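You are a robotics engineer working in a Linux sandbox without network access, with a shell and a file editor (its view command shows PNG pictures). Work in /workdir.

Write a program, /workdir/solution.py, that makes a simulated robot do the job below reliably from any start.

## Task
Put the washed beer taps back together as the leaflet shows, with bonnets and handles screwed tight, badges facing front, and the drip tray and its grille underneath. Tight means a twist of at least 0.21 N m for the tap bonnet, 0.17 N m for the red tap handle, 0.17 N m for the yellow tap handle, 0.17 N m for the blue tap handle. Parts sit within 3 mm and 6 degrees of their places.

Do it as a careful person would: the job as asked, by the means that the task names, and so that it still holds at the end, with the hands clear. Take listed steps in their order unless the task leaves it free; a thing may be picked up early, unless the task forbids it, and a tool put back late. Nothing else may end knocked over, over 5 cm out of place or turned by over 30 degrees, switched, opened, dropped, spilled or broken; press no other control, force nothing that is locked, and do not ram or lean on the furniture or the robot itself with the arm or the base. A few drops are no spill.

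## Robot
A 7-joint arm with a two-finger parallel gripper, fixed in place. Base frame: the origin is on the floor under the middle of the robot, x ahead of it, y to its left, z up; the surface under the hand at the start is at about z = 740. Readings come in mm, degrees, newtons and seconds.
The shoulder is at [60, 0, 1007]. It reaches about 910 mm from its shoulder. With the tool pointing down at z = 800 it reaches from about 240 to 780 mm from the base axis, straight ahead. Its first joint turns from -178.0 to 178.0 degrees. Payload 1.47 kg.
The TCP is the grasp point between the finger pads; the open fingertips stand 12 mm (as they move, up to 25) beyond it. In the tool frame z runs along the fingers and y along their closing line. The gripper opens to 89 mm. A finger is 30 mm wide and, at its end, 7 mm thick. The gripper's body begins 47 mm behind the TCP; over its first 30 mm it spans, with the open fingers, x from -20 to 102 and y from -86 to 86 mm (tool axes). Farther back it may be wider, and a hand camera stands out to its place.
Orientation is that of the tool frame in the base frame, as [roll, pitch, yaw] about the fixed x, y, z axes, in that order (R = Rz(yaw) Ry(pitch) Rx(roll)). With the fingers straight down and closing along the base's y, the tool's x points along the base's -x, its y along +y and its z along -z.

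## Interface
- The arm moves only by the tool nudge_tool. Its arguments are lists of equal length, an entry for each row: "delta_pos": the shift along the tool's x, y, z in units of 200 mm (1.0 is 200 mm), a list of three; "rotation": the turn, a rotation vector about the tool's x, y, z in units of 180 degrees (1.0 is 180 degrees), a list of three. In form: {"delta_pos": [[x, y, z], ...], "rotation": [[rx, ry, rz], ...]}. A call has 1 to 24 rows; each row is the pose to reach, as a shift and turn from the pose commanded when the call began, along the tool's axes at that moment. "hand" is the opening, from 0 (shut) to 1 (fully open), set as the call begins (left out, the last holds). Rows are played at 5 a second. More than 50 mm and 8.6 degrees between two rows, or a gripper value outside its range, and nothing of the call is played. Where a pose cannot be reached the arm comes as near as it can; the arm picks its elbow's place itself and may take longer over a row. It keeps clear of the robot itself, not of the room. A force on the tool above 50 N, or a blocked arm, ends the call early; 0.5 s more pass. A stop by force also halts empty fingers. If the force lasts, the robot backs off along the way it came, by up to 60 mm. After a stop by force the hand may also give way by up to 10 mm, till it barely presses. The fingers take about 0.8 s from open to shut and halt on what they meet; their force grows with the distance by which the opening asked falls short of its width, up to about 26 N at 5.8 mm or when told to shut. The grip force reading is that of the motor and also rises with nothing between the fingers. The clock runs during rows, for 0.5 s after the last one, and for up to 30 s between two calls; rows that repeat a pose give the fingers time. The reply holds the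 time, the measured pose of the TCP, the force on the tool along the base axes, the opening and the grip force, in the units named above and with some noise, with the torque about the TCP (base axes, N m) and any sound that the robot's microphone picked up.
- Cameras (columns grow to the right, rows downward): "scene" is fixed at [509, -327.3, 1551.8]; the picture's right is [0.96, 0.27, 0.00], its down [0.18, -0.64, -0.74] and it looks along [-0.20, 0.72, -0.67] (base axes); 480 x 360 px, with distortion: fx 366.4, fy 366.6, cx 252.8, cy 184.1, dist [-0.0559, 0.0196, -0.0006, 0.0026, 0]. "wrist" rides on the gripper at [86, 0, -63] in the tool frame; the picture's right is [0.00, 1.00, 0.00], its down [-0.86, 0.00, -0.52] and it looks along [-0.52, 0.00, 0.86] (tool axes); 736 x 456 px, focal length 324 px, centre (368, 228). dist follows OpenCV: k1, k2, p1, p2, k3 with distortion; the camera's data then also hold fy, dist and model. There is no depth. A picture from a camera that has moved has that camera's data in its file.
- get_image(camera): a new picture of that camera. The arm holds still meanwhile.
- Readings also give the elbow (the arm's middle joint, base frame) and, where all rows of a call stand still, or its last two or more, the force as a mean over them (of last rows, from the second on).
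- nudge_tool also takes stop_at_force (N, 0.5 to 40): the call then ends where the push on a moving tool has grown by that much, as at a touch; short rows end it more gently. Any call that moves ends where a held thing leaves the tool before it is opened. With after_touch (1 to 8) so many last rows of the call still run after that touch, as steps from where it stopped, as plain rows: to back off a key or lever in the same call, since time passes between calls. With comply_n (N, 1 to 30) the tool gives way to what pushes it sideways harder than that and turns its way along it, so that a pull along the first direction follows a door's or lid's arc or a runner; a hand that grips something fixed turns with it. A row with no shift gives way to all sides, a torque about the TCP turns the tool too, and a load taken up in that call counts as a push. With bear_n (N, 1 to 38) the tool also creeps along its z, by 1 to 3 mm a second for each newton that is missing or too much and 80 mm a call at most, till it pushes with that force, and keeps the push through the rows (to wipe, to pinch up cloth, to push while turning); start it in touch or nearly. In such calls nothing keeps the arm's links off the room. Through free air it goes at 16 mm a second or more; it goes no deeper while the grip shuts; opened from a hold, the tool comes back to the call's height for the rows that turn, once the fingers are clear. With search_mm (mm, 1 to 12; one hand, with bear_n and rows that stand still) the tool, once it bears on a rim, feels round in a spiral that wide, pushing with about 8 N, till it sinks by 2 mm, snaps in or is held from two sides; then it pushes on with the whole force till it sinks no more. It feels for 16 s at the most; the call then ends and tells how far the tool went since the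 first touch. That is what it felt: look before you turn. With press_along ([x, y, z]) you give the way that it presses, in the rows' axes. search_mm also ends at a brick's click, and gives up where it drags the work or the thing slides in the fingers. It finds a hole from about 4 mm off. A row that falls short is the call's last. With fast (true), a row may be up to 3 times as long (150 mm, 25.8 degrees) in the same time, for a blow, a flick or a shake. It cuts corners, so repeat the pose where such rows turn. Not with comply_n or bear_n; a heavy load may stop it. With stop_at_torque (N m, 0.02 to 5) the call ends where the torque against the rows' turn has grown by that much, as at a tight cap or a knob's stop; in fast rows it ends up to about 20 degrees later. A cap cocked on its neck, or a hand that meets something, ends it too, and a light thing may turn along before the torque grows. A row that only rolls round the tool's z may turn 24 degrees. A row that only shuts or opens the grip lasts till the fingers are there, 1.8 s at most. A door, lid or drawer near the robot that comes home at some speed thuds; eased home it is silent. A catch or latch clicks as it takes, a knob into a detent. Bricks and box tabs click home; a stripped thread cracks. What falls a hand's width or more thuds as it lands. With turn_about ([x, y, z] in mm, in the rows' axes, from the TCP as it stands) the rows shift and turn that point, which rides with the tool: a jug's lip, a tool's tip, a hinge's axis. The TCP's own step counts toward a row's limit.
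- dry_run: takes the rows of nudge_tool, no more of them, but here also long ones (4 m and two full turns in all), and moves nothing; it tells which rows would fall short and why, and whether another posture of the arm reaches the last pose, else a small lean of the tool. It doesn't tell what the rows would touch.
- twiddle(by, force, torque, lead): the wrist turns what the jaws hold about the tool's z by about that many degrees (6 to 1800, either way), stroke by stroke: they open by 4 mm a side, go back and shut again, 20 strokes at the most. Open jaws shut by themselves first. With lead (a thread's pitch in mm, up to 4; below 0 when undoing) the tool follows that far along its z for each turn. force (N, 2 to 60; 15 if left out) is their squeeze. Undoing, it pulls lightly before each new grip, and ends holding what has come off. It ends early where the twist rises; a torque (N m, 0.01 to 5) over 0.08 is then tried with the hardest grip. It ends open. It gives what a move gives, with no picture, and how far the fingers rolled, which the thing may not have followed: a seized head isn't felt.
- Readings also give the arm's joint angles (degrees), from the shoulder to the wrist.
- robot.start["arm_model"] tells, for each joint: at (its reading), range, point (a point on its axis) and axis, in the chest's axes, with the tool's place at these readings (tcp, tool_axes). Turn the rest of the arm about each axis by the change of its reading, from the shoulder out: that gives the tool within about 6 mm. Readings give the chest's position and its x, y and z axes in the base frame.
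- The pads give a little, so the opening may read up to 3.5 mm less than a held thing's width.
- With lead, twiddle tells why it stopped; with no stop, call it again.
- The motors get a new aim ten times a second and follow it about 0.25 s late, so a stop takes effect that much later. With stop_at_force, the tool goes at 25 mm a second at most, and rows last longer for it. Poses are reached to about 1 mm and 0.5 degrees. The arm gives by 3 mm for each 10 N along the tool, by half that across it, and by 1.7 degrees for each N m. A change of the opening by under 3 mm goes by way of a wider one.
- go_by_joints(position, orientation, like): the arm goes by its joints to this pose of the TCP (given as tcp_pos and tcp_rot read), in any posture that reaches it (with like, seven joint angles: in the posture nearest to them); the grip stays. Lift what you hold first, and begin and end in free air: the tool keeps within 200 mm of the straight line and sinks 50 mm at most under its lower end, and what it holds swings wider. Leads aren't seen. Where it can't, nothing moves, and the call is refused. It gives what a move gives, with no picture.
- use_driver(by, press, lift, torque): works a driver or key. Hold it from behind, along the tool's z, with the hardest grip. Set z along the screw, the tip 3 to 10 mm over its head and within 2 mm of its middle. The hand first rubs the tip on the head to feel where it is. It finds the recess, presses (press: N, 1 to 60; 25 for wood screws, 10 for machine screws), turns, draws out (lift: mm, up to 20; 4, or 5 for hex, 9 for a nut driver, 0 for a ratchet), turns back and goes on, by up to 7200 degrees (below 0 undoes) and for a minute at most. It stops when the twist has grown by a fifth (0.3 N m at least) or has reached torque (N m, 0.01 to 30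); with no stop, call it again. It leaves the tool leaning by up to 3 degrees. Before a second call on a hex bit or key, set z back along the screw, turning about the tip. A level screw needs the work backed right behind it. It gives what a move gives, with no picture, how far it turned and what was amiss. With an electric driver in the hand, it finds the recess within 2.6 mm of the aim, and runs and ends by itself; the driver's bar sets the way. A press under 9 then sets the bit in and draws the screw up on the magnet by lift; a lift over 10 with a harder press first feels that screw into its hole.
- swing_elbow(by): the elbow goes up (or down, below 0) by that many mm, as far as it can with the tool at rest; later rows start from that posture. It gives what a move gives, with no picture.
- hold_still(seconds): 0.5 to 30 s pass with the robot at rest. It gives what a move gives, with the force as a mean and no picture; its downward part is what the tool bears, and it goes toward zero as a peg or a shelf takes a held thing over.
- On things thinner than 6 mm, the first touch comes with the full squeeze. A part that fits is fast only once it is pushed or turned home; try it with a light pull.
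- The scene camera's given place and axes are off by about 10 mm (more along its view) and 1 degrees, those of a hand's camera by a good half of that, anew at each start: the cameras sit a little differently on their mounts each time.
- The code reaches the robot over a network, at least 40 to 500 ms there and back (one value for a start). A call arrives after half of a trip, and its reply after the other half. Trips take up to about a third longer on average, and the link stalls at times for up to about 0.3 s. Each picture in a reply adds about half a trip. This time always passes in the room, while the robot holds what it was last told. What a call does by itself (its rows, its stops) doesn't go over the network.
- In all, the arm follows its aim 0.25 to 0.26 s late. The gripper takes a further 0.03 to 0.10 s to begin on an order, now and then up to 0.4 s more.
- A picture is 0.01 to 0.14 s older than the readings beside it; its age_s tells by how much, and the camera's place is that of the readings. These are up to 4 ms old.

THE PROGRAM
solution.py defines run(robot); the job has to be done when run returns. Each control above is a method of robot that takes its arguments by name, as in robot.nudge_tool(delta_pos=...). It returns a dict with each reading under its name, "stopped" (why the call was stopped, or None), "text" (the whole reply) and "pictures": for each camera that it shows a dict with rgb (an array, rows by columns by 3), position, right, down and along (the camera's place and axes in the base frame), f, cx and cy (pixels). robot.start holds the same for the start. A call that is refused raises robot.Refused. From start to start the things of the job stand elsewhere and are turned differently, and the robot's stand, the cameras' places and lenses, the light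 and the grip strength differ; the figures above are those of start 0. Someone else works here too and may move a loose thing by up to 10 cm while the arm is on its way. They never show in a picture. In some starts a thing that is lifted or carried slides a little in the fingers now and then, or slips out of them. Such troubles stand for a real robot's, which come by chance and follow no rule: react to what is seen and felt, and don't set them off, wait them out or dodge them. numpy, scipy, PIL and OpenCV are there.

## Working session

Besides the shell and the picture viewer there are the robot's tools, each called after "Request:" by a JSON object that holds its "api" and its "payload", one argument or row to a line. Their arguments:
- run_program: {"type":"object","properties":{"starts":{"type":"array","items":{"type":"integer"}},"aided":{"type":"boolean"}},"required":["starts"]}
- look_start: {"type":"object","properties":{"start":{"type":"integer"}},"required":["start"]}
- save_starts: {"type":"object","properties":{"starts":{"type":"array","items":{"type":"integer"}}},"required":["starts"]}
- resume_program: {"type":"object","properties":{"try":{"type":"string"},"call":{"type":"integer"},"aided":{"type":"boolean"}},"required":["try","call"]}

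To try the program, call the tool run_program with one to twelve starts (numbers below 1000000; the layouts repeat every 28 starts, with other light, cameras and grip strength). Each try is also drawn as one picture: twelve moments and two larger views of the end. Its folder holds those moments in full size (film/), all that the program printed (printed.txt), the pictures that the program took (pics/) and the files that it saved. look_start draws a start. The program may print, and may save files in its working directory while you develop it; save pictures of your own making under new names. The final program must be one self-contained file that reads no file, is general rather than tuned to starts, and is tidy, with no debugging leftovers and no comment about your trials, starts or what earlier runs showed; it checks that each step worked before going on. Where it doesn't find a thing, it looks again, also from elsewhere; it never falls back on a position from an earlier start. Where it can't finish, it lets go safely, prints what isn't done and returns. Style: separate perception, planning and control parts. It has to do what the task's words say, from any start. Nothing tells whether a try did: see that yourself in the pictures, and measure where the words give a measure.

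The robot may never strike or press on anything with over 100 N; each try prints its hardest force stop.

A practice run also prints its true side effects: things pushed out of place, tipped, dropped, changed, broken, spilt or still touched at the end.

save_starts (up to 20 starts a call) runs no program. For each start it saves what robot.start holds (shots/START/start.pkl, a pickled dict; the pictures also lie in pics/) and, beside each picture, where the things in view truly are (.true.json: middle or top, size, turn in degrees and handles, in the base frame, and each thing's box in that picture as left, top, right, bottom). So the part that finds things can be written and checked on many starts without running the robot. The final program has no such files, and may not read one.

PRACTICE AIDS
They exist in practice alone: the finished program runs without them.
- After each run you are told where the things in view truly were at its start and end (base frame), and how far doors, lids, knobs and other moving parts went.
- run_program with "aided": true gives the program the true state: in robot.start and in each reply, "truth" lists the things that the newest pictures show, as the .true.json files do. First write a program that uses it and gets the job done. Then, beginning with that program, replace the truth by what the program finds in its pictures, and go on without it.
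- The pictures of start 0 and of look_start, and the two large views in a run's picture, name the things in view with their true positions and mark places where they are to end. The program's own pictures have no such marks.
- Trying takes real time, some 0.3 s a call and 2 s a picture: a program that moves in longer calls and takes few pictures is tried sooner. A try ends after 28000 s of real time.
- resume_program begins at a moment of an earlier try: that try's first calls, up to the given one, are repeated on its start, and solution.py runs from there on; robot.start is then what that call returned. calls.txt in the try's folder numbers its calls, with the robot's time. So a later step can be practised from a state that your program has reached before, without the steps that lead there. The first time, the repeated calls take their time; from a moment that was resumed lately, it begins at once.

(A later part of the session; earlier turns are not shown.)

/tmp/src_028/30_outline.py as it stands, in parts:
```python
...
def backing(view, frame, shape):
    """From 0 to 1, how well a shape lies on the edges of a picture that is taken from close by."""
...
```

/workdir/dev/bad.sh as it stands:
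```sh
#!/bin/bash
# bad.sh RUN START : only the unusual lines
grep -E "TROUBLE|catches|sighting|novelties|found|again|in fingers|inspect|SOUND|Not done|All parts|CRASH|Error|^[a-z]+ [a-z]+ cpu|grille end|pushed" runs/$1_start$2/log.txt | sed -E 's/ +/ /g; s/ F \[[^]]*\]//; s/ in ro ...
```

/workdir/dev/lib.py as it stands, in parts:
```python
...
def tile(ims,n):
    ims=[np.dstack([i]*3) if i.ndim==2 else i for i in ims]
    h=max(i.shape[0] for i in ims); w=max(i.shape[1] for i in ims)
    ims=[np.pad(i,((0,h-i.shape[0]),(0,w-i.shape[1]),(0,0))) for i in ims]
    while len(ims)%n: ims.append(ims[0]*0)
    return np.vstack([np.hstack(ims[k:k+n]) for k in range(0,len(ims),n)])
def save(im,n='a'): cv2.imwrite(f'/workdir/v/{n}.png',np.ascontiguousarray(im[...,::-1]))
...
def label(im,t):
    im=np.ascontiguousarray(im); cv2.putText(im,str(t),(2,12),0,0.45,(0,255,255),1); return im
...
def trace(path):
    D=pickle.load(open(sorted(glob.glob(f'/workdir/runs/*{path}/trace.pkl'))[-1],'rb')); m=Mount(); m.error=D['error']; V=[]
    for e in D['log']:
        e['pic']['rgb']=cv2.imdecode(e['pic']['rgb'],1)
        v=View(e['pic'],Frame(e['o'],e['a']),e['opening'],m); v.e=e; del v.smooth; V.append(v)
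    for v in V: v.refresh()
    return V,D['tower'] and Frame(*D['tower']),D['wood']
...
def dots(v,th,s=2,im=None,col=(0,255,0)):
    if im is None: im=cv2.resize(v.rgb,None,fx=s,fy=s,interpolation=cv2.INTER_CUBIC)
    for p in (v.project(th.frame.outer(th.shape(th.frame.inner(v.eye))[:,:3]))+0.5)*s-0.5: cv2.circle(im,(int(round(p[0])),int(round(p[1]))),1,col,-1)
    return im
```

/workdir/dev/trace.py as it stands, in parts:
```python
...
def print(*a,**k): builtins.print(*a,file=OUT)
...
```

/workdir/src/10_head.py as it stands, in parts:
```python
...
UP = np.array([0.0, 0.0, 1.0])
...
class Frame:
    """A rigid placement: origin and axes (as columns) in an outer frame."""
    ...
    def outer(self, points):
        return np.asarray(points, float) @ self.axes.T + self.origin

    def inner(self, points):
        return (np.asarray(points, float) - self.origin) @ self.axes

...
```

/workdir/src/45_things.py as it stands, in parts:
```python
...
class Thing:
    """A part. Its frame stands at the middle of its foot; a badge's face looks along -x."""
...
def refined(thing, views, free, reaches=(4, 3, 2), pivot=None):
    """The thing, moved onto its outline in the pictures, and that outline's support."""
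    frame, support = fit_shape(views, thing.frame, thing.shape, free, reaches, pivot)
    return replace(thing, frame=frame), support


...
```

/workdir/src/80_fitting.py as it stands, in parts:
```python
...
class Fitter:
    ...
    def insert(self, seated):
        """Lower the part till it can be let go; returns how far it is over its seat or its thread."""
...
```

Request:
{"api": "run_program", "payload": {
  "starts": [142,143,145,146,147,148,150,151,153,154],
  "aided": true
}}

```text
start 142: the program ran to its end; ended at 874 s after 362 calls; force stops 0; side effects: none; picture: runs/033_start142/film.png
truly, at the start (base frame, mm): ball washer middle [508.0, 174.0, 745.0], turned -32.0 degrees; seal ring middle [377.0, 207.0, 744.0], turned -54.0 degrees; brass collar middle [500.0, 255.0, 746.0], turned -58.0 degrees; red badge middle [100.0, 602.0, 785.0], turned -49.0 degrees; ball washer middle [238.0, 267.0, 745.0], turned 44.0 degrees; seal ring middle [343.0, 227.0, 744.0], turned -58.0 degrees; brass collar middle [445.0, 179.0, 746.0], turned 108.0 degrees; yellow badge middle [160.0, 655.0, 785.0], turned -49.0 degrees; ball washer middle [358.0, 275.0, 745.0], turned -116.0 degrees; seal ring middle [447.0, 623.0, 744.0], turned -89.0 degrees; brass collar middle [552.0, 525.0, 746.0], turned -42.0 degrees; blue badge middle [40.0, 550.0, 785.0], turned -49.0 degrees; drip tray middle [245.0, 375.0, 752.0], turned -48.0 degrees; drip grille middle [666.0, 341.0, 751.0], turned -53.0 degrees; tap bonnet middle [471.0, 309.0, 755.0], turned 164.0 degrees; red tap handle middle [244.0, 606.0, 796.0], turned 66.0 degrees
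truly, at the end (base frame, mm): brass collar middle [434.0, 419.0, 977.0], turned -56.0 degrees; red badge middle [378.0, 577.0, 993.0], turned -45.0 degrees; ball washer middle [327.0, 526.0, 955.0], turned 47.0 degrees; brass collar middle [381.0, 472.0, 977.0], turned 104.0 degrees; yellow badge middle [431.0, 524.0, 993.0], turned -45.0 degrees; seal ring middle [447.0, 623.0, 744.0], turned -89.0 degrees; brass collar middle [552.0, 525.0, 746.0], turned -42.0 degrees; blue badge middle [485.0, 469.0, 993.0], turned -45.0 degrees; drip tray middle [356.0, 448.0, 757.0], turned -45.0 degrees; drip grille middle [357.0, 447.0, 770.0], turned -45.0 degrees; tap bonnet middle [471.0, 309.0, 755.0], turned 164.0 degrees; red tap handle middle [244.0, 606.0, 796.0], turned 66.0 degrees; tap bonnet middle [380.0, 472.0, 956.0], turned -102.0 degrees; yellow tap handle middle [380.0, 472.0, 1025.0], turned 156.0 degrees; tap bonnet middle [434.0, 419.0, 956.0], turned -150.0 degrees; blue tap handle middle [434.0, 419.0, 1025.0], turned 120.0 degrees

start 143: the program ran to its end; ended at 1023 s after 492 calls; force stops 0; side effects: none; picture: runs/033_start143/film.png
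truly, at the start (base frame, mm): ball washer middle [542.0, -84.0, 745.0], turned -173.0 degrees; seal ring middle [474.0, -53.0, 744.0], turned 55.0 degrees; brass collar middle [404.0, -179.0, 746.0], turned -22.0 degrees; red badge middle [556.0, 417.0, 785.0], turned -84.0 degrees; ball washer middle [503.0, -139.0, 745.0], turned 13.0 degrees; seal ring middle [589.0, -307.0, 744.0], turned -68.0 degrees; brass collar middle [511.0, 241.0, 746.0], turned 2.0 degrees; yellow badge middle [636.0, 426.0, 785.0], turned -84.0 degrees; ball washer middle [607.0, -55.0, 745.0], turned -107.0 degrees; seal ring middle [558.0, -233.0, 744.0], turned 132.0 degrees; brass collar middle [425.0, -107.0, 746.0], turned 114.0 degrees; blue badge middle [477.0, 408.0, 785.0], turned -84.0 degrees; drip tray middle [485.0, 98.0, 752.0], turned -103.0 degrees; drip grille middle [752.0, -153.0, 751.0], turned -90.0 degrees; tap bonnet middle [669.0, -30.0, 755.0], turned 92.0 degrees; red tap handle middle [564.0, 319.0, 796.0], turned 92.0 degrees
truly, at the end (base frame, mm): brass collar middle [653.0, 40.0, 977.0], turned -19.0 degrees; red badge middle [725.0, 191.0, 993.0], turned -90.0 degrees; brass collar middle [653.0, 115.0, 977.0], turned 2.0 degrees; yellow badge middle [725.0, 116.0, 993.0], turned -90.0 degrees; brass collar middle [653.0, 192.0, 977.0], turned 110.0 degrees; blue badge middle [725.0, 40.0, 993.0], turned -90.0 degrees; drip tray middle [619.0, 115.0, 757.0], turned -90.0 degrees; drip grille middle [619.0, 116.0, 770.0], turned -90.0 degrees; tap bonnet middle [653.0, 191.0, 956.0], turned 3.0 degrees; red tap handle middle [653.0, 191.0, 1025.0], turned 83.0 degrees; tap bonnet middle [653.0, 115.0, 956.0], turned -137.0 degrees; yellow tap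 handle middle [653.0, 115.0, 1025.0], turned 175.0 degrees; tap bonnet middle [653.0, 39.0, 956.0], turned 126.0 degrees; blue tap handle middle [653.0, 39.0, 1025.0], turned 68.0 degrees; handle rest middle [564.0, 319.0, 754.0], turned -88.0 degrees; badge rest middle [556.0, 417.0, 750.0], turned 6.0 degrees

start 145: the program ran to its end; ended at 987 s after 457 calls; force stops 0; side effects: none; picture: runs/033_start145/film.png
truly, at the start (base frame, mm): ball washer middle [592.0, 205.0, 745.0], turned -140.0 degrees; seal ring middle [368.0, 165.0, 744.0], turned 39.0 degrees; brass collar middle [399.0, 322.0, 746.0], turned 54.0 degrees; red badge middle [130.0, 681.0, 785.0], turned -53.0 degrees; ball washer middle [288.0, 213.0, 745.0], turned -23.0 degrees; seal ring middle [486.0, 213.0, 744.0], turned -165.0 degrees; brass collar middle [430.0, 277.0, 746.0], turned 137.0 degrees; yellow badge middle [193.0, 729.0, 785.0], turned -53.0 degrees; ball washer middle [524.0, 133.0, 745.0], turned -168.0 degrees; seal ring middle [454.0, 77.0, 744.0], turned -7.0 degrees; brass collar middle [396.0, 216.0, 746.0], turned 116.0 degrees; blue badge middle [66.0, 632.0, 785.0], turned -53.0 degrees; drip tray middle [262.0, 353.0, 752.0], turned -43.0 degrees; drip grille middle [609.0, 376.0, 751.0], turned -43.0 degrees; tap bonnet middle [465.0, 386.0, 755.0], turned 144.0 degrees; red tap handle middle [216.0, 608.0, 796.0], turned 140.0 degrees
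truly, at the end (base frame, mm): brass collar middle [292.0, 562.0, 977.0], turned 47.0 degrees; red badge middle [342.0, 612.0, 993.0], turned -44.0 degrees; brass collar middle [346.0, 507.0, 977.0], turned 136.0 degrees; yellow badge middle [396.0, 559.0, 993.0], turned -45.0 degrees; brass collar middle [399.0, 455.0, 977.0], turned 119.0 degrees; blue badge middle [450.0, 505.0, 993.0], turned -45.0 degrees; drip tray middle [322.0, 483.0, 757.0], turned -45.0 degrees; drip grille middle [322.0, 484.0, 770.0], turned -45.0 degrees; tap bonnet middle [291.0, 561.0, 956.0], turned 179.0 degrees; red tap handle middle [291.0, 561.0, 1025.0], turned 142.0 degrees; tap bonnet middle [345.0, 508.0, 956.0], turned -95.0 degrees; yellow tap handle middle [345.0, 508.0, 1025.0], turned 11.0 degrees; tap bonnet middle [399.0, 454.0, 956.0], turned 162.0 degrees; blue tap handle middle [399.0, 454.0, 1025.0], turned 122.0 degrees; handle rest middle [216.0, 608.0, 754.0], turned -40.0 degrees; badge rest middle [130.0, 681.0, 750.0], turned 37.0 degrees

start 146: the program ran to its end; ended at 1215 s after 473 calls; force stops 0; side effects: none; picture: runs/033_start146/film.png
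truly, at the start (base frame, mm): ball washer middle [494.0, -290.0, 745.0], turned 172.0 degrees; seal ring middle [423.0, -271.0, 744.0], turned -25.0 degrees; brass collar middle [652.0, -354.0, 746.0], turned 40.0 degrees; red badge middle [615.0, 344.0, 785.0], turned -92.0 degrees; ball washer middle [454.0, -133.0, 745.0], turned 118.0 degrees; seal ring middle [562.0, -196.0, 744.0], turned 41.0 degrees; brass collar middle [516.0, -128.0, 746.0], turned 123.0 degrees; yellow badge middle [695.0, 341.0, 785.0], turned -92.0 degrees; ball washer middle [697.0, -83.0, 745.0], turned 157.0 degrees; seal ring middle [810.0, -28.0, 744.0], turned -107.0 degrees; brass collar middle [477.0, -245.0, 746.0], turned -154.0 degrees; blue badge middle [535.0, 347.0, 785.0], turned -92.0 degrees; drip tray middle [486.0, 33.0, 752.0], turned -89.0 degrees; drip grille middle [753.0, -233.0, 751.0], turned -105.0 degrees; tap bonnet middle [568.0, -82.0, 755.0], turned 58.0 degrees; red tap handle middle [546.0, 230.0, 796.0], turned 87.0 degrees
truly, at the end (base frame, mm): brass collar middle [653.0, 65.0, 977.0], turned 35.0 degrees; red badge middle [725.0, 141.0, 993.0], turned -89.0 degrees; brass collar middle [653.0, 141.0, 977.0], turned 126.0 degrees; yellow badge middle [725.0, 66.0, 993.0], turned -90.0 degrees; brass collar middle [654.0, -10.0, 977.0], turned -151.0 degrees; blue badge middle [725.0, -10.0, 993.0], turned -90.0 degrees; drip tray middle [619.0, 64.0, 757.0], turned -90.0 degrees; drip grille middle [618.0, 65.0, 770.0], turned -90.0 degrees; tap bonnet middle [653.0, 141.0, 956.0], turned 27.0 degrees; red tap handle middle [653.0, 141.0, 1025.0], turned 81.0 degrees; tap bonnet middle [653.0, 65.0, 956.0], turned -167.0 degrees; yellow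 tap handle middle [653.0, 65.0, 1025.0], turned 85.0 degrees; tap bonnet middle [653.0, -11.0, 956.0], turned 125.0 degrees; blue tap handle middle [653.0, -11.0, 1025.0], turned -87.0 degrees; handle rest middle [546.0, 230.0, 754.0], turned -93.0 degrees; badge rest middle [615.0, 343.0, 750.0], turned -3.0 degrees

start 147: the program ran to its end; ended at 1138 s after 471 calls; force stops 0; side effects: none; picture: runs/033_start147/film.png
truly, at the start (base frame, mm): ball washer middle [373.0, -469.0, 745.0], turned 131.0 degrees; seal ring middle [140.0, -474.0, 744.0], turned 34.0 degrees; brass collar middle [238.0, -569.0, 746.0], turned -113.0 degrees; red badge middle [671.0, -102.0, 785.0], turned -137.0 degrees; ball washer middle [334.0, -485.0, 745.0], turned 94.0 degrees; seal ring middle [196.0, -520.0, 744.0], turned -116.0 degrees; brass collar middle [232.0, -426.0, 746.0], turned 124.0 degrees; yellow badge middle [726.0, -160.0, 785.0], turned -137.0 degrees; ball washer middle [371.0, -569.0, 745.0], turned 63.0 degrees; seal ring middle [222.0, -627.0, 744.0], turned -65.0 degrees; brass collar middle [342.0, -734.0, 746.0], turned -35.0 degrees; blue badge middle [616.0, -43.0, 785.0], turned -137.0 degrees; drip tray middle [374.0, -298.0, 752.0], turned -130.0 degrees; drip grille middle [440.0, -624.0, 751.0], turned -136.0 degrees; tap bonnet middle [411.0, -516.0, 755.0], turned -38.0 degrees; red tap handle middle [632.0, -246.0, 796.0], turned 13.0 degrees
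truly, at the end (base frame, mm): brass collar middle [544.0, -380.0, 977.0], turned -116.0 degrees; red badge middle [648.0, -378.0, 993.0], turned -135.0 degrees; brass collar middle [490.0, -434.0, 977.0], turned 128.0 degrees; yellow badge middle [594.0, -431.0, 993.0], turned -135.0 degrees; brass collar middle [597.0, -327.0, 977.0], turned -36.0 degrees; blue badge middle [540.0, -485.0, 993.0], turned -135.0 degrees; drip tray middle [518.0, -357.0, 757.0], turned -135.0 degrees; drip grille middle [520.0, -356.0, 770.0], turned -135.0 degrees; tap bonnet middle [597.0, -327.0, 956.0], turned -14.0 degrees; red tap handle middle [597.0, -327.0, 1025.0], turned 12.0 degrees; tap bonnet middle [543.0, -381.0, 956.0], turned 152.0 degrees; yellow tap handle middle [543.0, -381.0, 1025.0], turned 49.0 degrees; tap bonnet middle [489.0, -434.0, 956.0], turned 53.0 degrees; blue tap handle middle [489.0, -434.0, 1025.0], turned 41.0 degrees; handle rest middle [634.0, -230.0, 754.0], turned -124.0 degrees; badge rest middle [671.0, -101.0, 750.0], turned -47.0 degrees

start 148: the program ran to its end; ended at 2178 s after 981 calls; force stops 0; side effects: none; picture: runs/033_start148/film.png
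truly, at the start (base frame, mm): ball washer middle [669.0, 205.0, 745.0], turned 62.0 degrees; seal ring middle [432.0, 329.0, 744.0], turned 47.0 degrees; brass collar middle [517.0, 232.0, 746.0], turned -129.0 degrees; red badge middle [136.0, 638.0, 785.0], turned -33.0 degrees; ball washer middle [384.0, 332.0, 745.0], turned 37.0 degrees; seal ring middle [634.0, 266.0, 744.0], turned -31.0 degrees; brass collar middle [476.0, 177.0, 746.0], turned -77.0 degrees; yellow badge middle [180.0, 705.0, 785.0], turned -33.0 degrees; ball washer middle [547.0, 258.0, 745.0], turned -147.0 degrees; seal ring middle [602.0, 108.0, 744.0], turned 132.0 degrees; brass collar middle [594.0, 218.0, 746.0], turned 36.0 degrees; blue badge middle [92.0, 571.0, 785.0], turned -33.0 degrees; drip tray middle [269.0, 431.0, 752.0], turned -36.0 degrees; drip grille middle [700.0, 365.0, 751.0], turned -49.0 degrees; tap bonnet middle [513.0, 374.0, 755.0], turned 107.0 degrees; red tap handle middle [335.0, 680.0, 796.0], turned 126.0 degrees
truly, at the end (base frame, mm): brass collar middle [362.0, 561.0, 977.0], turned -126.0 degrees; red badge middle [413.0, 613.0, 993.0], turned -44.0 degrees; brass collar middle [416.0, 507.0, 977.0], turned -82.0 degrees; yellow badge middle [467.0, 559.0, 993.0], turned -45.0 degrees; blue badge middle [521.0, 505.0, 993.0], turned -46.0 degrees; drip tray middle [391.0, 483.0, 757.0], turned -45.0 degrees; drip grille middle [390.0, 484.0, 770.0], turned -45.0 degrees; tap bonnet middle [362.0, 561.0, 956.0], turned 23.0 degrees; red tap handle middle [362.0, 561.0, 1025.0], turned -140.0 degrees; tap bonnet middle [416.0, 508.0, 956.0], turned 135.0 degrees; yellow tap handle middle [396.0, 724.0, 796.0], turned 126.0 degrees; tap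 bonnet middle [470.0, 454.0, 956.0], turned 41.0 degrees; blue tap handle middle [470.0, 454.0, 1025.0], turned -158.0 degrees; badge rest middle [136.0, 638.0, 750.0], turned 56.0 degrees; handle rest middle [335.0, 680.0, 754.0], turned -54.0 degrees

start 150: the program ran to its end; ended at 1099 s after 494 calls; force stops 0; side effects: none; picture: runs/033_start150/film.png
truly, at the start (base frame, mm): ball washer middle [336.0, 178.0, 745.0], turned -16.0 degrees; seal ring middle [422.0, 118.0, 744.0], turned 65.0 degrees; brass collar middle [252.0, 235.0, 746.0], turned 5.0 degrees; red badge middle [118.0, 681.0, 785.0], turned -44.0 degrees; ball washer middle [373.0, 92.0, 745.0], turned 90.0 degrees; seal ring middle [518.0, 115.0, 744.0], turned 177.0 degrees; brass collar middle [487.0, 72.0, 746.0], turned -22.0 degrees; yellow badge middle [173.0, 738.0, 785.0], turned -44.0 degrees; ball washer middle [525.0, 202.0, 745.0], turned -146.0 degrees; seal ring middle [59.0, 367.0, 744.0], turned 165.0 degrees; brass collar middle [399.0, 252.0, 746.0], turned -41.0 degrees; blue badge middle [62.0, 623.0, 785.0], turned -44.0 degrees; drip tray middle [179.0, 374.0, 752.0], turned -45.0 degrees; drip grille middle [587.0, 314.0, 751.0], turned -54.0 degrees; tap bonnet middle [419.0, 314.0, 755.0], turned -98.0 degrees; red tap handle middle [96.0, 513.0, 796.0], turned 130.0 degrees
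truly, at the end (base frame, mm): red badge middle [307.0, 577.0, 993.0], turned -45.0 degrees; brass collar middle [256.0, 526.0, 977.0], turned 31.0 degrees; yellow badge middle [360.0, 524.0, 993.0], turned -45.0 degrees; brass collar middle [310.0, 472.0, 977.0], turned -42.0 degrees; blue badge middle [414.0, 470.0, 993.0], turned -45.0 degrees; drip tray middle [285.0, 448.0, 757.0], turned -45.0 degrees; drip grille middle [285.0, 448.0, 770.0], turned -45.0 degrees; tap bonnet middle [256.0, 526.0, 956.0], turned -21.0 degrees; red tap handle middle [256.0, 526.0, 1025.0], turned 124.0 degrees; tap bonnet middle [310.0, 472.0, 956.0], turned -118.0 degrees; yellow tap handle middle [310.0, 472.0, 1025.0], turned -48.0 degrees; tap bonnet middle [363.0, 419.0, 956.0], turned 174.0 degrees; blue tap handle middle [363.0, 419.0, 1025.0], turned 107.0 degrees; handle rest middle [96.0, 513.0, 754.0], turned -50.0 degrees; badge rest middle [117.0, 681.0, 750.0], turned 46.0 degrees

start 151: the program ran to its end; ended at 1040 s after 499 calls; force stops 0; side effects: none; picture: runs/033_start151/film.png
truly, at the start (base frame, mm): ball washer middle [257.0, -571.0, 745.0], turned 89.0 degrees; seal ring middle [266.0, -345.0, 744.0], turned 176.0 degrees; brass collar middle [401.0, -479.0, 746.0], turned -67.0 degrees; red badge middle [703.0, -113.0, 785.0], turned -135.0 degrees; ball washer middle [356.0, -486.0, 745.0], turned 139.0 degrees; seal ring middle [144.0, -527.0, 744.0], turned 111.0 degrees; brass collar middle [163.0, -444.0, 746.0], turned -32.0 degrees; yellow badge middle [760.0, -169.0, 785.0], turned -135.0 degrees; ball washer middle [285.0, -497.0, 745.0], turned -91.0 degrees; seal ring middle [266.0, -423.0,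 744.0], turned -46.0 degrees; brass collar middle [174.0, -577.0, 746.0], turned -38.0 degrees; blue badge middle [646.0, -56.0, 785.0], turned -135.0 degrees; drip tray middle [411.0, -281.0, 752.0], turned -122.0 degrees; drip grille middle [451.0, -633.0, 751.0], turned -132.0 degrees; tap bonnet middle [435.0, -519.0, 755.0], turned 57.0 degrees; red tap handle middle [605.0, -219.0, 796.0], turned 158.0 degrees
truly, at the end (base frame, mm): brass collar middle [543.0, -381.0, 977.0], turned -99.0 degrees; red badge middle [647.0, -378.0, 993.0], turned -134.0 degrees; brass collar middle [490.0, -435.0, 977.0], turned -28.0 degrees; yellow badge middle [594.0, -431.0, 993.0], turned -135.0 degrees; brass collar middle [597.0, -327.0, 977.0], turned -41.0 degrees; blue badge middle [540.0, -485.0, 993.0], turned -135.0 degrees; drip tray middle [518.0, -357.0, 757.0], turned -135.0 degrees; drip grille middle [518.0, -356.0, 770.0], turned -135.0 degrees; tap bonnet middle [597.0, -327.0, 956.0], turned 93.0 degrees; red tap handle middle [597.0, -327.0, 1025.0], turned 153.0 degrees; tap bonnet middle [489.0, -434.0, 956.0], turned 46.0 degrees; yellow tap handle middle [543.0, -381.0, 1025.0], turned 120.0 degrees; tap bonnet middle [543.0, -381.0, 956.0], turned 163.0 degrees; blue tap handle middle [489.0, -434.0, 1025.0], turned 9.0 degrees; handle rest middle [613.0, -193.0, 754.0], turned -149.0 degrees; badge rest middle [702.0, -112.0, 750.0], turned -45.0 degrees

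start 153: the program ran to its end; ended at 1132 s after 457 calls; force stops 0; side effects: none; picture: runs/033_start153/film.png
truly, at the start (base frame, mm): ball washer middle [430.0, -127.0, 745.0], turned -95.0 degrees; seal ring middle [477.0, -25.0, 744.0], turned 111.0 degrees; brass collar middle [381.0, -192.0, 746.0], turned 45.0 degrees; red badge middle [557.0, 400.0, 785.0], turned -90.0 degrees; ball washer middle [427.0, -185.0, 745.0], turned -163.0 degrees; seal ring middle [383.0, -263.0, 744.0], turned -22.0 degrees; brass collar middle [503.0, 239.0, 746.0], turned -7.0 degrees; yellow badge middle [637.0, 401.0, 785.0], turned -90.0 degrees; ball washer middle [586.0, -184.0, 745.0], turned 103.0 degrees; seal ring middle [612.0, -45.0, 744.0], turned -28.0 degrees; brass collar middle [498.0, -227.0, 746.0], turned -172.0 degrees; blue badge middle [477.0, 400.0, 785.0], turned -90.0 degrees; drip tray middle [419.0, 125.0, 752.0], turned -97.0 degrees; drip grille middle [687.0, -141.0, 751.0], turned -89.0 degrees; tap bonnet middle [522.0, -93.0, 755.0], turned 81.0 degrees; red tap handle middle [456.0, 320.0, 796.0], turned 177.0 degrees
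truly, at the end (base frame, mm): brass collar middle [603.0, 39.0, 977.0], turned 48.0 degrees; red badge middle [675.0, 191.0, 993.0], turned -89.0 degrees; brass collar middle [603.0, 192.0, 977.0], turned -9.0 degrees; yellow badge middle [675.0, 116.0, 993.0], turned -90.0 degrees; brass collar middle [603.0, 115.0, 977.0], turned -171.0 degrees; blue badge middle [675.0, 40.0, 993.0], turned -90.0 degrees; drip tray middle [541.0, 115.0, 757.0], turned -90.0 degrees; drip grille middle [541.0, 116.0, 770.0], turned -90.0 degrees; tap bonnet middle [603.0, 39.0, 956.0], turned 113.0 degrees; red tap handle middle [603.0, 191.0, 1025.0], turned 167.0 degrees; tap bonnet middle [603.0, 115.0, 956.0], turned -102.0 degrees; yellow tap handle middle [603.0, 115.0, 1025.0], turned 80.0 degrees; tap bonnet middle [603.0, 191.0, 956.0], turned -2.0 degrees; blue tap handle middle [603.0, 39.0, 1025.0], turned 62.0 degrees; handle rest middle [469.0, 310.0, 754.0], turned -93.0 degrees; badge rest middle [557.0, 400.0, 750.0], turned 0.0 degrees

start 154: the program ran to its end; ended at 1202 s after 473 calls; force stops 0; side effects: none; picture: runs/033_start154/film.png
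truly, at the start (base frame, mm): ball washer middle [420.0, -190.0, 745.0], turned 125.0 degrees; seal ring middle [630.0, -280.0, 744.0], turned -36.0 degrees; brass collar middle [393.0, -247.0, 746.0], turned 141.0 degrees; red badge middle [618.0, 359.0, 785.0], turned -101.0 degrees; ball washer middle [734.0, -331.0, 745.0], turned -43.0 degrees; seal ring middle [419.0, -302.0, 744.0], turned 95.0 degrees; brass collar middle [747.0, -13.0, 746.0], turned 143.0 degrees; yellow badge middle [697.0, 343.0, 785.0], turned -101.0 degrees; ball washer middle [586.0, -307.0, 745.0], turned 156.0 degrees; seal ring middle [438.0, -104.0, 744.0], turned 136.0 degrees; brass collar middle [482.0, -149.0, 746.0], turned 43.0 degrees; blue badge middle [540.0, 374.0, 785.0], turned -101.0 degrees; drip tray middle [436.0, 60.0, 752.0], turned -96.0 degrees; drip grille middle [707.0, -183.0, 751.0], turned -93.0 degrees; tap bonnet middle [571.0, -120.0, 755.0], turned -161.0 degrees; red tap handle middle [544.0, 251.0, 796.0], turned 81.0 degrees
truly, at the end (base frame, mm): brass collar middle [603.0, -11.0, 977.0], turned 139.0 degrees; red badge middle [675.0, 141.0, 993.0], turned -90.0 degrees; brass collar middle [603.0, 141.0, 977.0], turned 146.0 degrees; yellow badge middle [675.0, 66.0, 993.0], turned -90.0 degrees; brass collar middle [604.0, 65.0, 977.0], turned 39.0 degrees; blue badge middle [675.0, -11.0, 993.0], turned -90.0 degrees; drip tray middle [542.0, 65.0, 757.0], turned -90.0 degrees; drip grille middle [542.0, 66.0, 770.0], turned -90.0 degrees; tap bonnet middle [603.0, 141.0, 956.0], turned -93.0 degrees; red tap handle middle [603.0, 141.0, 1025.0], turned 75.0 degrees; tap bonnet middle [603.0, 65.0, 956.0], turned -169.0 degrees;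 yellow tap handle middle [603.0, 65.0, 1025.0], turned 77.0 degrees; tap bonnet middle [603.0, -11.0, 956.0], turned 124.0 degrees; blue tap handle middle [603.0, -11.0, 1025.0], turned 59.0 degrees; handle rest middle [544.0, 250.0, 754.0], turned -99.0 degrees; badge rest middle [617.0, 358.0, 750.0], turned -11.0 degrees
```

```bash
cd /workdir; cat /tmp/p14.out | cut -c1-220; for s in 142 148; do echo == $s; dev/bad.sh 033 $s 170 | head -70; done
```

```text
0 [] rby  L5badge[-25. 281.  45.] bb(140;-8,140) se-30/11*  L5seal[ 65. -78.   4.] br(180;-8,130)  49s
1 [] byr ba-29r12/1*  L5badge[-20. 268.  45.] bb(180;-8,130) by(140;-0,140)  L5collar[ -41. -347.    6.] br(140;-8,130) co-40/12*  234s
2 [] rby bb(180;-8,130)  L5bonnet[ -50. -198.   15.] by(140;-0,140) se-48/13*  L37seal[82. 59.  4.] br(140;-8,130)  30s
3 [] rby bb(180;-8,130) by(140;-0,140) bo-34/5 br(80;-8,130) hr(140;-8,140)  24s
4 [] rby bb(140;-8,140) by(140;-0,140) wa-48/8 br(180;-8,130)  32s
5 [] rby  L5badge[-23. 264.  45.] bb(140;-8,130)  L5bonnet[-114. -251.   15.] br(180;-8,130)  20s
6 [] rby bb(140;-8,140)  L5seal[-163. -261.    4.]  L5bonnet[-107. -216.   15.] by(140;-0,140) se-40/4  L5seal[ 85. -93.   4.] br(130;-8,130)  26s
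7 [] rby bb(140;-8,140) by(140;-0,140) br(180;-8,130) hr(140;-8,140)  25s
8 [] rby bb(180;-8,130) by(140;-0,140) br(180;-8,130) ha-40/6 hy(180;-8,160) hr(140;-8,100)  27s
9 [] rby bb(180;-8,130) by(130;-0,130)  L5washer[ -25. -415.    5.] br(140;-8,130)  32s
10 [] rby bb(140;-8,130)  L5bonnet[-121. -250.   15.] br(180;-8,130)  33s
11 [] rby bb(140;-8,140) by(140;-0,140) br(180;-8,130) hr(140;-8,140)  24s
12 [] rby  L5badge[-39. 297.  45.] bb(140;-8,140) br(180;-8,130)  27s
13 [] rby ba-29r12/1*  L5badge[-198.  286.   45.]  L5badge[-38. 286.  45.] bb(180;-8,130) by(140;-0,140) br(140;-8,140) co0/5*  34s
14 [] rby  L5badge[ 23. 278.  45.] bb(140;-8,130)  L5seal[ -45. -345.    4.]  L5bonnet[-149. -240.   15.] by(140;-0,140)  L5washer[  58. -397.    5.] br(180;-8,130) co-48/6  44s
15 [] byr ba-39r13/3*  L5badge[-22. 281.  45.] bb(140;-8,130) hb(160;-8,160) br(120;-8,120) hy(140;-8,140) hr(60;-16,120)  35s
16 [] rby  L5badge[-29. 303.  45.] bb(180;-8,130)  L5bonnet[ -67. -210.   15.] by(140;-0,140) se0/5* br(180;-8,130) hr(140;-8,140)  56s
18 ['grille'] rby  L5badge[-23. 295.  45.] bb(140;-8,130) by(140;-0,140)  L5bonnet[ -45. -195.   15.] br(180;-8,130) 
   FAIL grille holder []
 48s
20 [] rby bb(120;-8,120) hb(100;-16,100) by(50;-16,50) se-62/5 br(80;-8,80) hy(100;-16,100)  L5handle[-175.  168.   56.] hr(80;-16,80)  66s
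21 [] rby bb(140;-8,140) br(160;-8,130) co-40/4  L5collar[ 83. -84.   6.]  37s
22 [] rby bb(180;-8,130) by(140;-0,140) bo-34/5 br(80;-8,140)  27s
23 [] rby bb(100;-8,100) hb(100;-16,100) by(50;-8,50)  L5collar[-125. -182.    6.] br(150;-8,120) co-58/11*  L23collar[85. 55.  6.] hy(100;-16,100) hr(100;-16,100)  42s
24 [] rby  L5badge[ -3. 256.  45.] bb(180;-8,130) by(140;-0,140) se0/8* br(140;-8,130) co-54/5  45s
25 [] rby bb(140;-8,130) br(180;-8,130) co-40/4  23s
26 [] ryb ba-26r-34/3* bb(140;-8,130) br(140;-8,130) hy(160;-8,160) hr(100;-8,100)  31s
27 [] rby bb(140;-8,140) by(140;-0,140) se-62/12*  L5seal[90. 15.  4.]  L5bonnet[ -59. -189.   15.] br(180;-8,130)  L5collar[  77. -128.    6.]  63s
== 142
collar blue cpu 52
 [28] 306s catches at 25.2 off [-0.4 0.2] turn 0 w 18.1 28.1
seal yellow cpu 58
 [36] 437s catches at 33.5 off [-0. 0.7] turn 0 w 17.9 27.9
seal red cpu 67
 [46] 588s TROUBLE there is no clear way at [-70.9 76.4 301. ] w 26.0 0.0 
seal red cpu 74
 [47] 596s TROUBLE there is no clear way at [-71. 76.3 300.9] w 26.0 0.1 
seal red cpu 82
 [48] 596s TROUBLE there is no clear way at [-71. 76.3 300.9] w 26.0 0.1 
seal red cpu 92
 [49] 596s TROUBLE there is no clear way at [-71. 76.3 300.9] w 26.0 0.1 
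seal red cpu 103
 [50] 596s TROUBLE there is no clear way at [-71. 76.3 300.9] w 26.0 0.1 
seal red cpu 114
 [51] 596s TROUBLE there is no clear way at [-71. 76.3 300.9] w 26.0 0.1 
seal red cpu 124
 [52] 596s TROUBLE there is no clear way at [-71. 76.3 300.9] w 26.0 0.1 
seal red cpu 134
 [53] 596s TROUBLE there is no clear way at [-71. 76.3 300.9] w 26.0 0.1 
seal red cpu 144
 [54] 596s TROUBLE there is no clear way at [-71. 76.3 300.9] w 26.0 0.1 
seal red cpu 154
 [55] 596s TROUBLE there is no clear way at [-71. 76.3 300.9] w 26.0 0.1 
tray holder cpu 165
 [64] 812s pushed [-168. 0.5 36.3] w 0.1 22.8
grille holder cpu 167
 [67] 850s grille end at 1.0 w 14.2 0.1
 [67] 858s grille end at 1.1 w 14.2 0.0
Not done: the seal (red), because there is no clear way.
Not done: the bonnet (red), because a part under it is not in place.
Not done: the collar (red), because a part under it is not in place.
Not done: the handle (red), because a part under it is not in place.
== 148
badge blue cpu 43
 [16] 119s catches at 11.4 off [ 0.5 -0.6] turn 0 w 58.0 23.7
bonnet blue cpu 49
 again [1. 0.3 0. ] 0.51
seal red cpu 64
 [54] 701s catches at 35.7 off [-0. 0.2] turn 0 w 19.3 23.3
handle yellow cpu 71
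 again [-0.3 -0.2 0. ] 0.41
 [66] 879s TROUBLE it is no longer where it was at [-63.4 102.9 286.1] w 88.8 0.1 
 sighting (([ 65.1, 167.5, 57.8]), ([0., 0., 1.]), True) 0.54
 sighting (([ 66.9, 167.2, 55.1]), ([0., 0., 1.]), True) 0.83
 [80] 950s found [ 66.9 167.2 55.1] axis [0. 0. 1.] w 88.8 0.0 
handle yellow cpu 92
 again [-0.4 -0.3 0. ] 0.39
 [84] 995s TROUBLE it is no longer where it was at [-62.1 103. 284.6] w 88.3 0.0 
 sighting (([ 64.5, 167.2, 58.7]), ([0., 0., 1.]), True) 0.56
 sighting (([ 67.1, 167.3, 55.1]), ([0., 0., 1.]), True) 0.84
 [98] 1066s found [ 67.1 167.3 55.1] axis [0. 0. 1.] w 88.3 0.1 
handle yellow cpu 116
 again [-0.2 -0.3 0. ] 0.39
 [102] 1114s TROUBLE it is no longer where it was at [-61.5 103.8 285.4] w 88.8 0.0 
 sighting (([ 64.9, 167.4, 58.2]), ([0., 0., 1.]), True) 0.48
 sighting (([ 67.2, 167.2, 55. ]), ([0., 0., 1.]), True) 0.83
 [116] 1184s found [ 67.2 167.2 55. ] axis [0. 0. 1.] w 88.8 0.1 
handle yellow cpu 137
 again [-0.6 -0.7 0. ] 0.36
 [120] 1227s TROUBLE it is no longer where it was at [-62.5 104.4 285.5] w 88.6 0.1 
 sighting (([ 65.5, 167.2, 57.2]), ([0., 0., 1.]), True) 0.58
 sighting (([ 67.1, 167.2, 55. ]), ([0., 0., 1.]), True) 0.81
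 [134] 1298s found [ 67.1 167.2 55. ] axis [0. 0. 1.] w 88.6 0.0 
handle yellow cpu 158
 again [-0.4 -0.2 0. ] 0.39
 [138] 1344s TROUBLE it is no longer where it was at [-62.3 102.9 285.4] w 88.7 0.0 
 sighting (([ 64.6, 167.5, 58.8]), ([0., 0., 1.]), True) 0.62
 sighting (([ 66.7, 167.2, 55.4]), ([0., 0., 1.]), True) 0.81
 [152] 1412s found [ 66.7 167.2 55.4] axis [0. 0. 1.] w 88.7 0.1 
handle yellow cpu 178
 again [-0.2 -0.2 0. ] 0.40
 [156] 1454s TROUBLE it is no longer where it was at [-62.7 104.2 285. ] w 88.3 0.1 
 sighting (([ 65.2, 167.5, 57.7]), ([0., 0., 1.]), True) 0.57
 sighting (([ 67.2, 167.1, 54.9]), ([0., 0., 1.]), True) 0.82
 [170] 1522s found [ 67.2 167.1 54.9] axis [0. 0. 1.] w 88.3 0.1 
handle yellow cpu 197
 again [-0.4 -0.4 0. ] 0.39
 [174] 1565s TROUBLE it is no longer where it was at [-61.3 103.9 285.1] w 88.4 0.0 
 sighting (([ 64.6, 167. , 59.6]), ([0., 0., 1.]), True) 0.55
 sighting (([ 67.1, 167.2, 55.3]), ([0., 0., 1.]), True) 0.82
 [188] 1631s found [ 67.1 167.2 55.3] axis [0. 0. 1.] w 88.4 0.1 
handle yellow cpu 216
 again [-0.5 -0.4 0. ] 0.40
 [192] 1673s TROUBLE it is no longer where it was at [-62.3 103. 285.5] w 88.7 0.1 
 sighting (([ 65.3, 167.5, 58. ]), ([0., 0., 1.]), True) 0.58
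 sighting (([ 67.2, 167.1, 55.1]), ([0., 0., 1.]), True) 0.84
 [206] 1742s found [ 67.2 167.1 55.1] axis [0. 0. 1.] w 88.7 0.0 
handle yellow cpu 235
 again [-0.3 -0.3 0. ] 0.41
 [210] 1786s TROUBLE it is no longer where it was at [-61.7 103.9 285.7] w 88.4 0.1 
 sighting (([ 65.6, 167.7, 57.3]), ([0., 0., 1.]), True) 0.58
 sighting (([ 67.1, 167.2, 55. ]), ([0., 0., 1.]), True) 0.80
 [224] 1856s found [ 67.1 167.2 55. ] axis [0. 0. 1.] w 88.4 0.1 
handle yellow cpu 255
 again [-0.4 -0.5 0. ] 0.40
 [228] 1899s TROUBLE it is no longer where it was at [-60.8 104.2 284.3] w 88.8 0.1 
 sighting (([ 65.2, 167.1, 57.6]), ([0., 0., 1.]), True) 0.53
 sighting (([ 67. , 167.2, 55. ]), ([0., 0., 1.]), True) 0.83
 [242] 1970s found [ 67. 167.2 55. ] axis [0. 0. 1.] w 88.8 0.0 
tray holder cpu 276
 [248] 2114s pushed [-168.3 -0.8 36.8] w 0.0 19.3
grille holder cpu 277
 [251] 2151s grille end at 1.5 w 13.7 0.0
```

```bash
cd /workdir; grep -n "hover" runs/033_start148/log.txt | tail -12; cat > dev/p42.py <<'EOF'
import sys; sys.path.insert(0,'dev')
from lib import *
V,T,wood=trace('033_start148')
t=[t for v in V[62:80] for t in v.e['truth'] if t['name']=='yellow tap handle'][0]
th=Thing('handle',Frame(np.array(t['centre'])-42*UP,np.eye(3)),'yellow'); print(T.inner(th.middle))
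ims=[]
for k in (62,63,64,65,80,81):
    v=V[k]; im=dots(v,th,1)
    print(k,T.inner(v.eye),round(backing(v,th.frame,th.shape),2),round(refined(th,[v],'xy')[1],2)); ims.append(label(im,k))
save(cv2.resize(tile(ims,3),None,fx=0.75,fy=0.75,interpolation=cv2.INTER_AREA))
EOF
python3 dev/p42.py
```

```text
184:      hover [-0.   0.1  0. ] [0. 0. 0.] 0.17
192:      hover [-0.3 -0.3  0. ] [0. 0. 0.] 0.16
200:      hover [-0.2  0.1  0. ] [0. 0. 0.] 0.18
208:      hover [-0.4  0.1  0. ] [0. 0. 0.] 0.14
216:      hover [0.1 0.7 0. ] [0. 0. 0.] 0.17
224:      hover [-0.4  0.4  0. ] [0. 0. 0.] 0.16
232:      hover [ 0.3 -0.2  0. ] [0. 0. 0.] 0.16
240:      hover [-0.1  0.2  0. ] [0. 0. 0.] 0.23
248:      hover [-0.2  0.2  0. ] [0. 0. 0.] 0.16
256:      hover [1.  0.5 0. ] [ 0.  0. -0.] 0.86
277:      hover [-1.   0.3 -0. ] [ 0.   0.  -0.3] 0.66
285:      hover [-0.5 -0.5  0. ] [0. 0. 0.] 0.99Traceback (most recent call last):
  File "/workdir/dev/p42.py", line 4, in <module>
    t=[t for v in V[62:80] for t in v.e['truth'] if t['name']=='yellow tap handle'][0]
      ~~~~~~~~~~~~~~~~~~~~~~~~~~~~~~~~~~~~~~~~~~~~~~~~~~~~~~~~~~~~~~~~~~~~~~~~~~~~~^^^
IndexError: list index out of range
```

View /workdir/v/a.png

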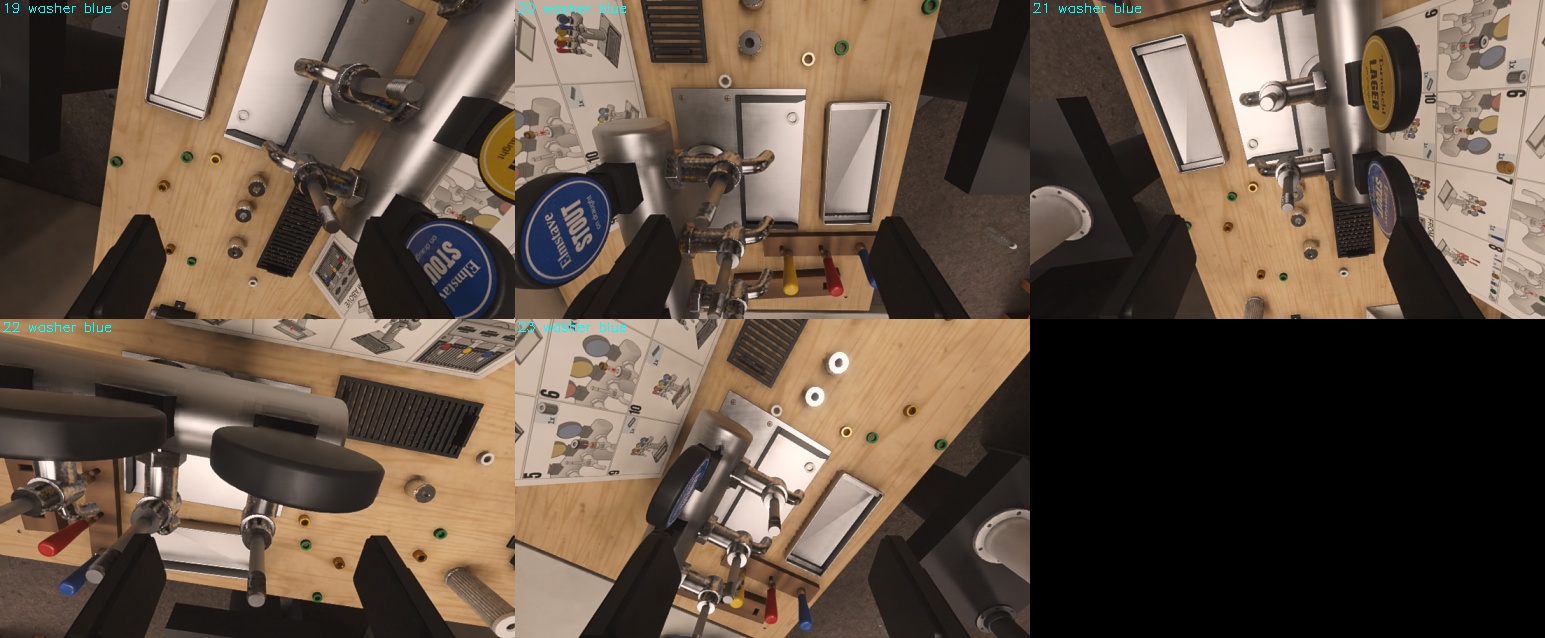

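```bash
cd /workdir; cat > dev/p42.py <<'EOF'
import sys; sys.path.insert(0,'dev')
from lib import *
V,T,wood=trace('033_start148')
th=Thing('handle',Frame(np.array([396,724,754.]),np.eye(3)),'yellow'); print(T.inner(th.middle))
th=Thing('handle',Frame(T.outer([67.1,167.2,13.5]),np.eye(3)),'yellow')
ims=[]
for k in (62,63,64,65,80,81):
    v=V[k]; im=dots(v,th,1)
    print(k,T.inner(v.eye),round(backing(v,th.frame,th.shape),2),round(refined(th,[v],'xy')[1],2)); ims.append(label(im,k))
save(cv2.resize(tile(ims,3),None,fx=0.75,fy=0.75,interpolation=cv2.INTER_AREA))
EOF
python3 dev/p42.py
```

```text
[ 66.47 166.97  56.18]
62 [ 76.6  169.89 223.2 ] 0.18 0.17
63 [-78.99 195.89 356.26] 0.73 0.68
64 [ 12.73 152.18 397.18] 0.64 0.64
65 [-16.5   57.92 356.28] 0.17 0.13
80 [ 76.28 168.72 221.58] 0.18 0.16
81 [-79.22 196.39 354.67] 0.66 0.6
```

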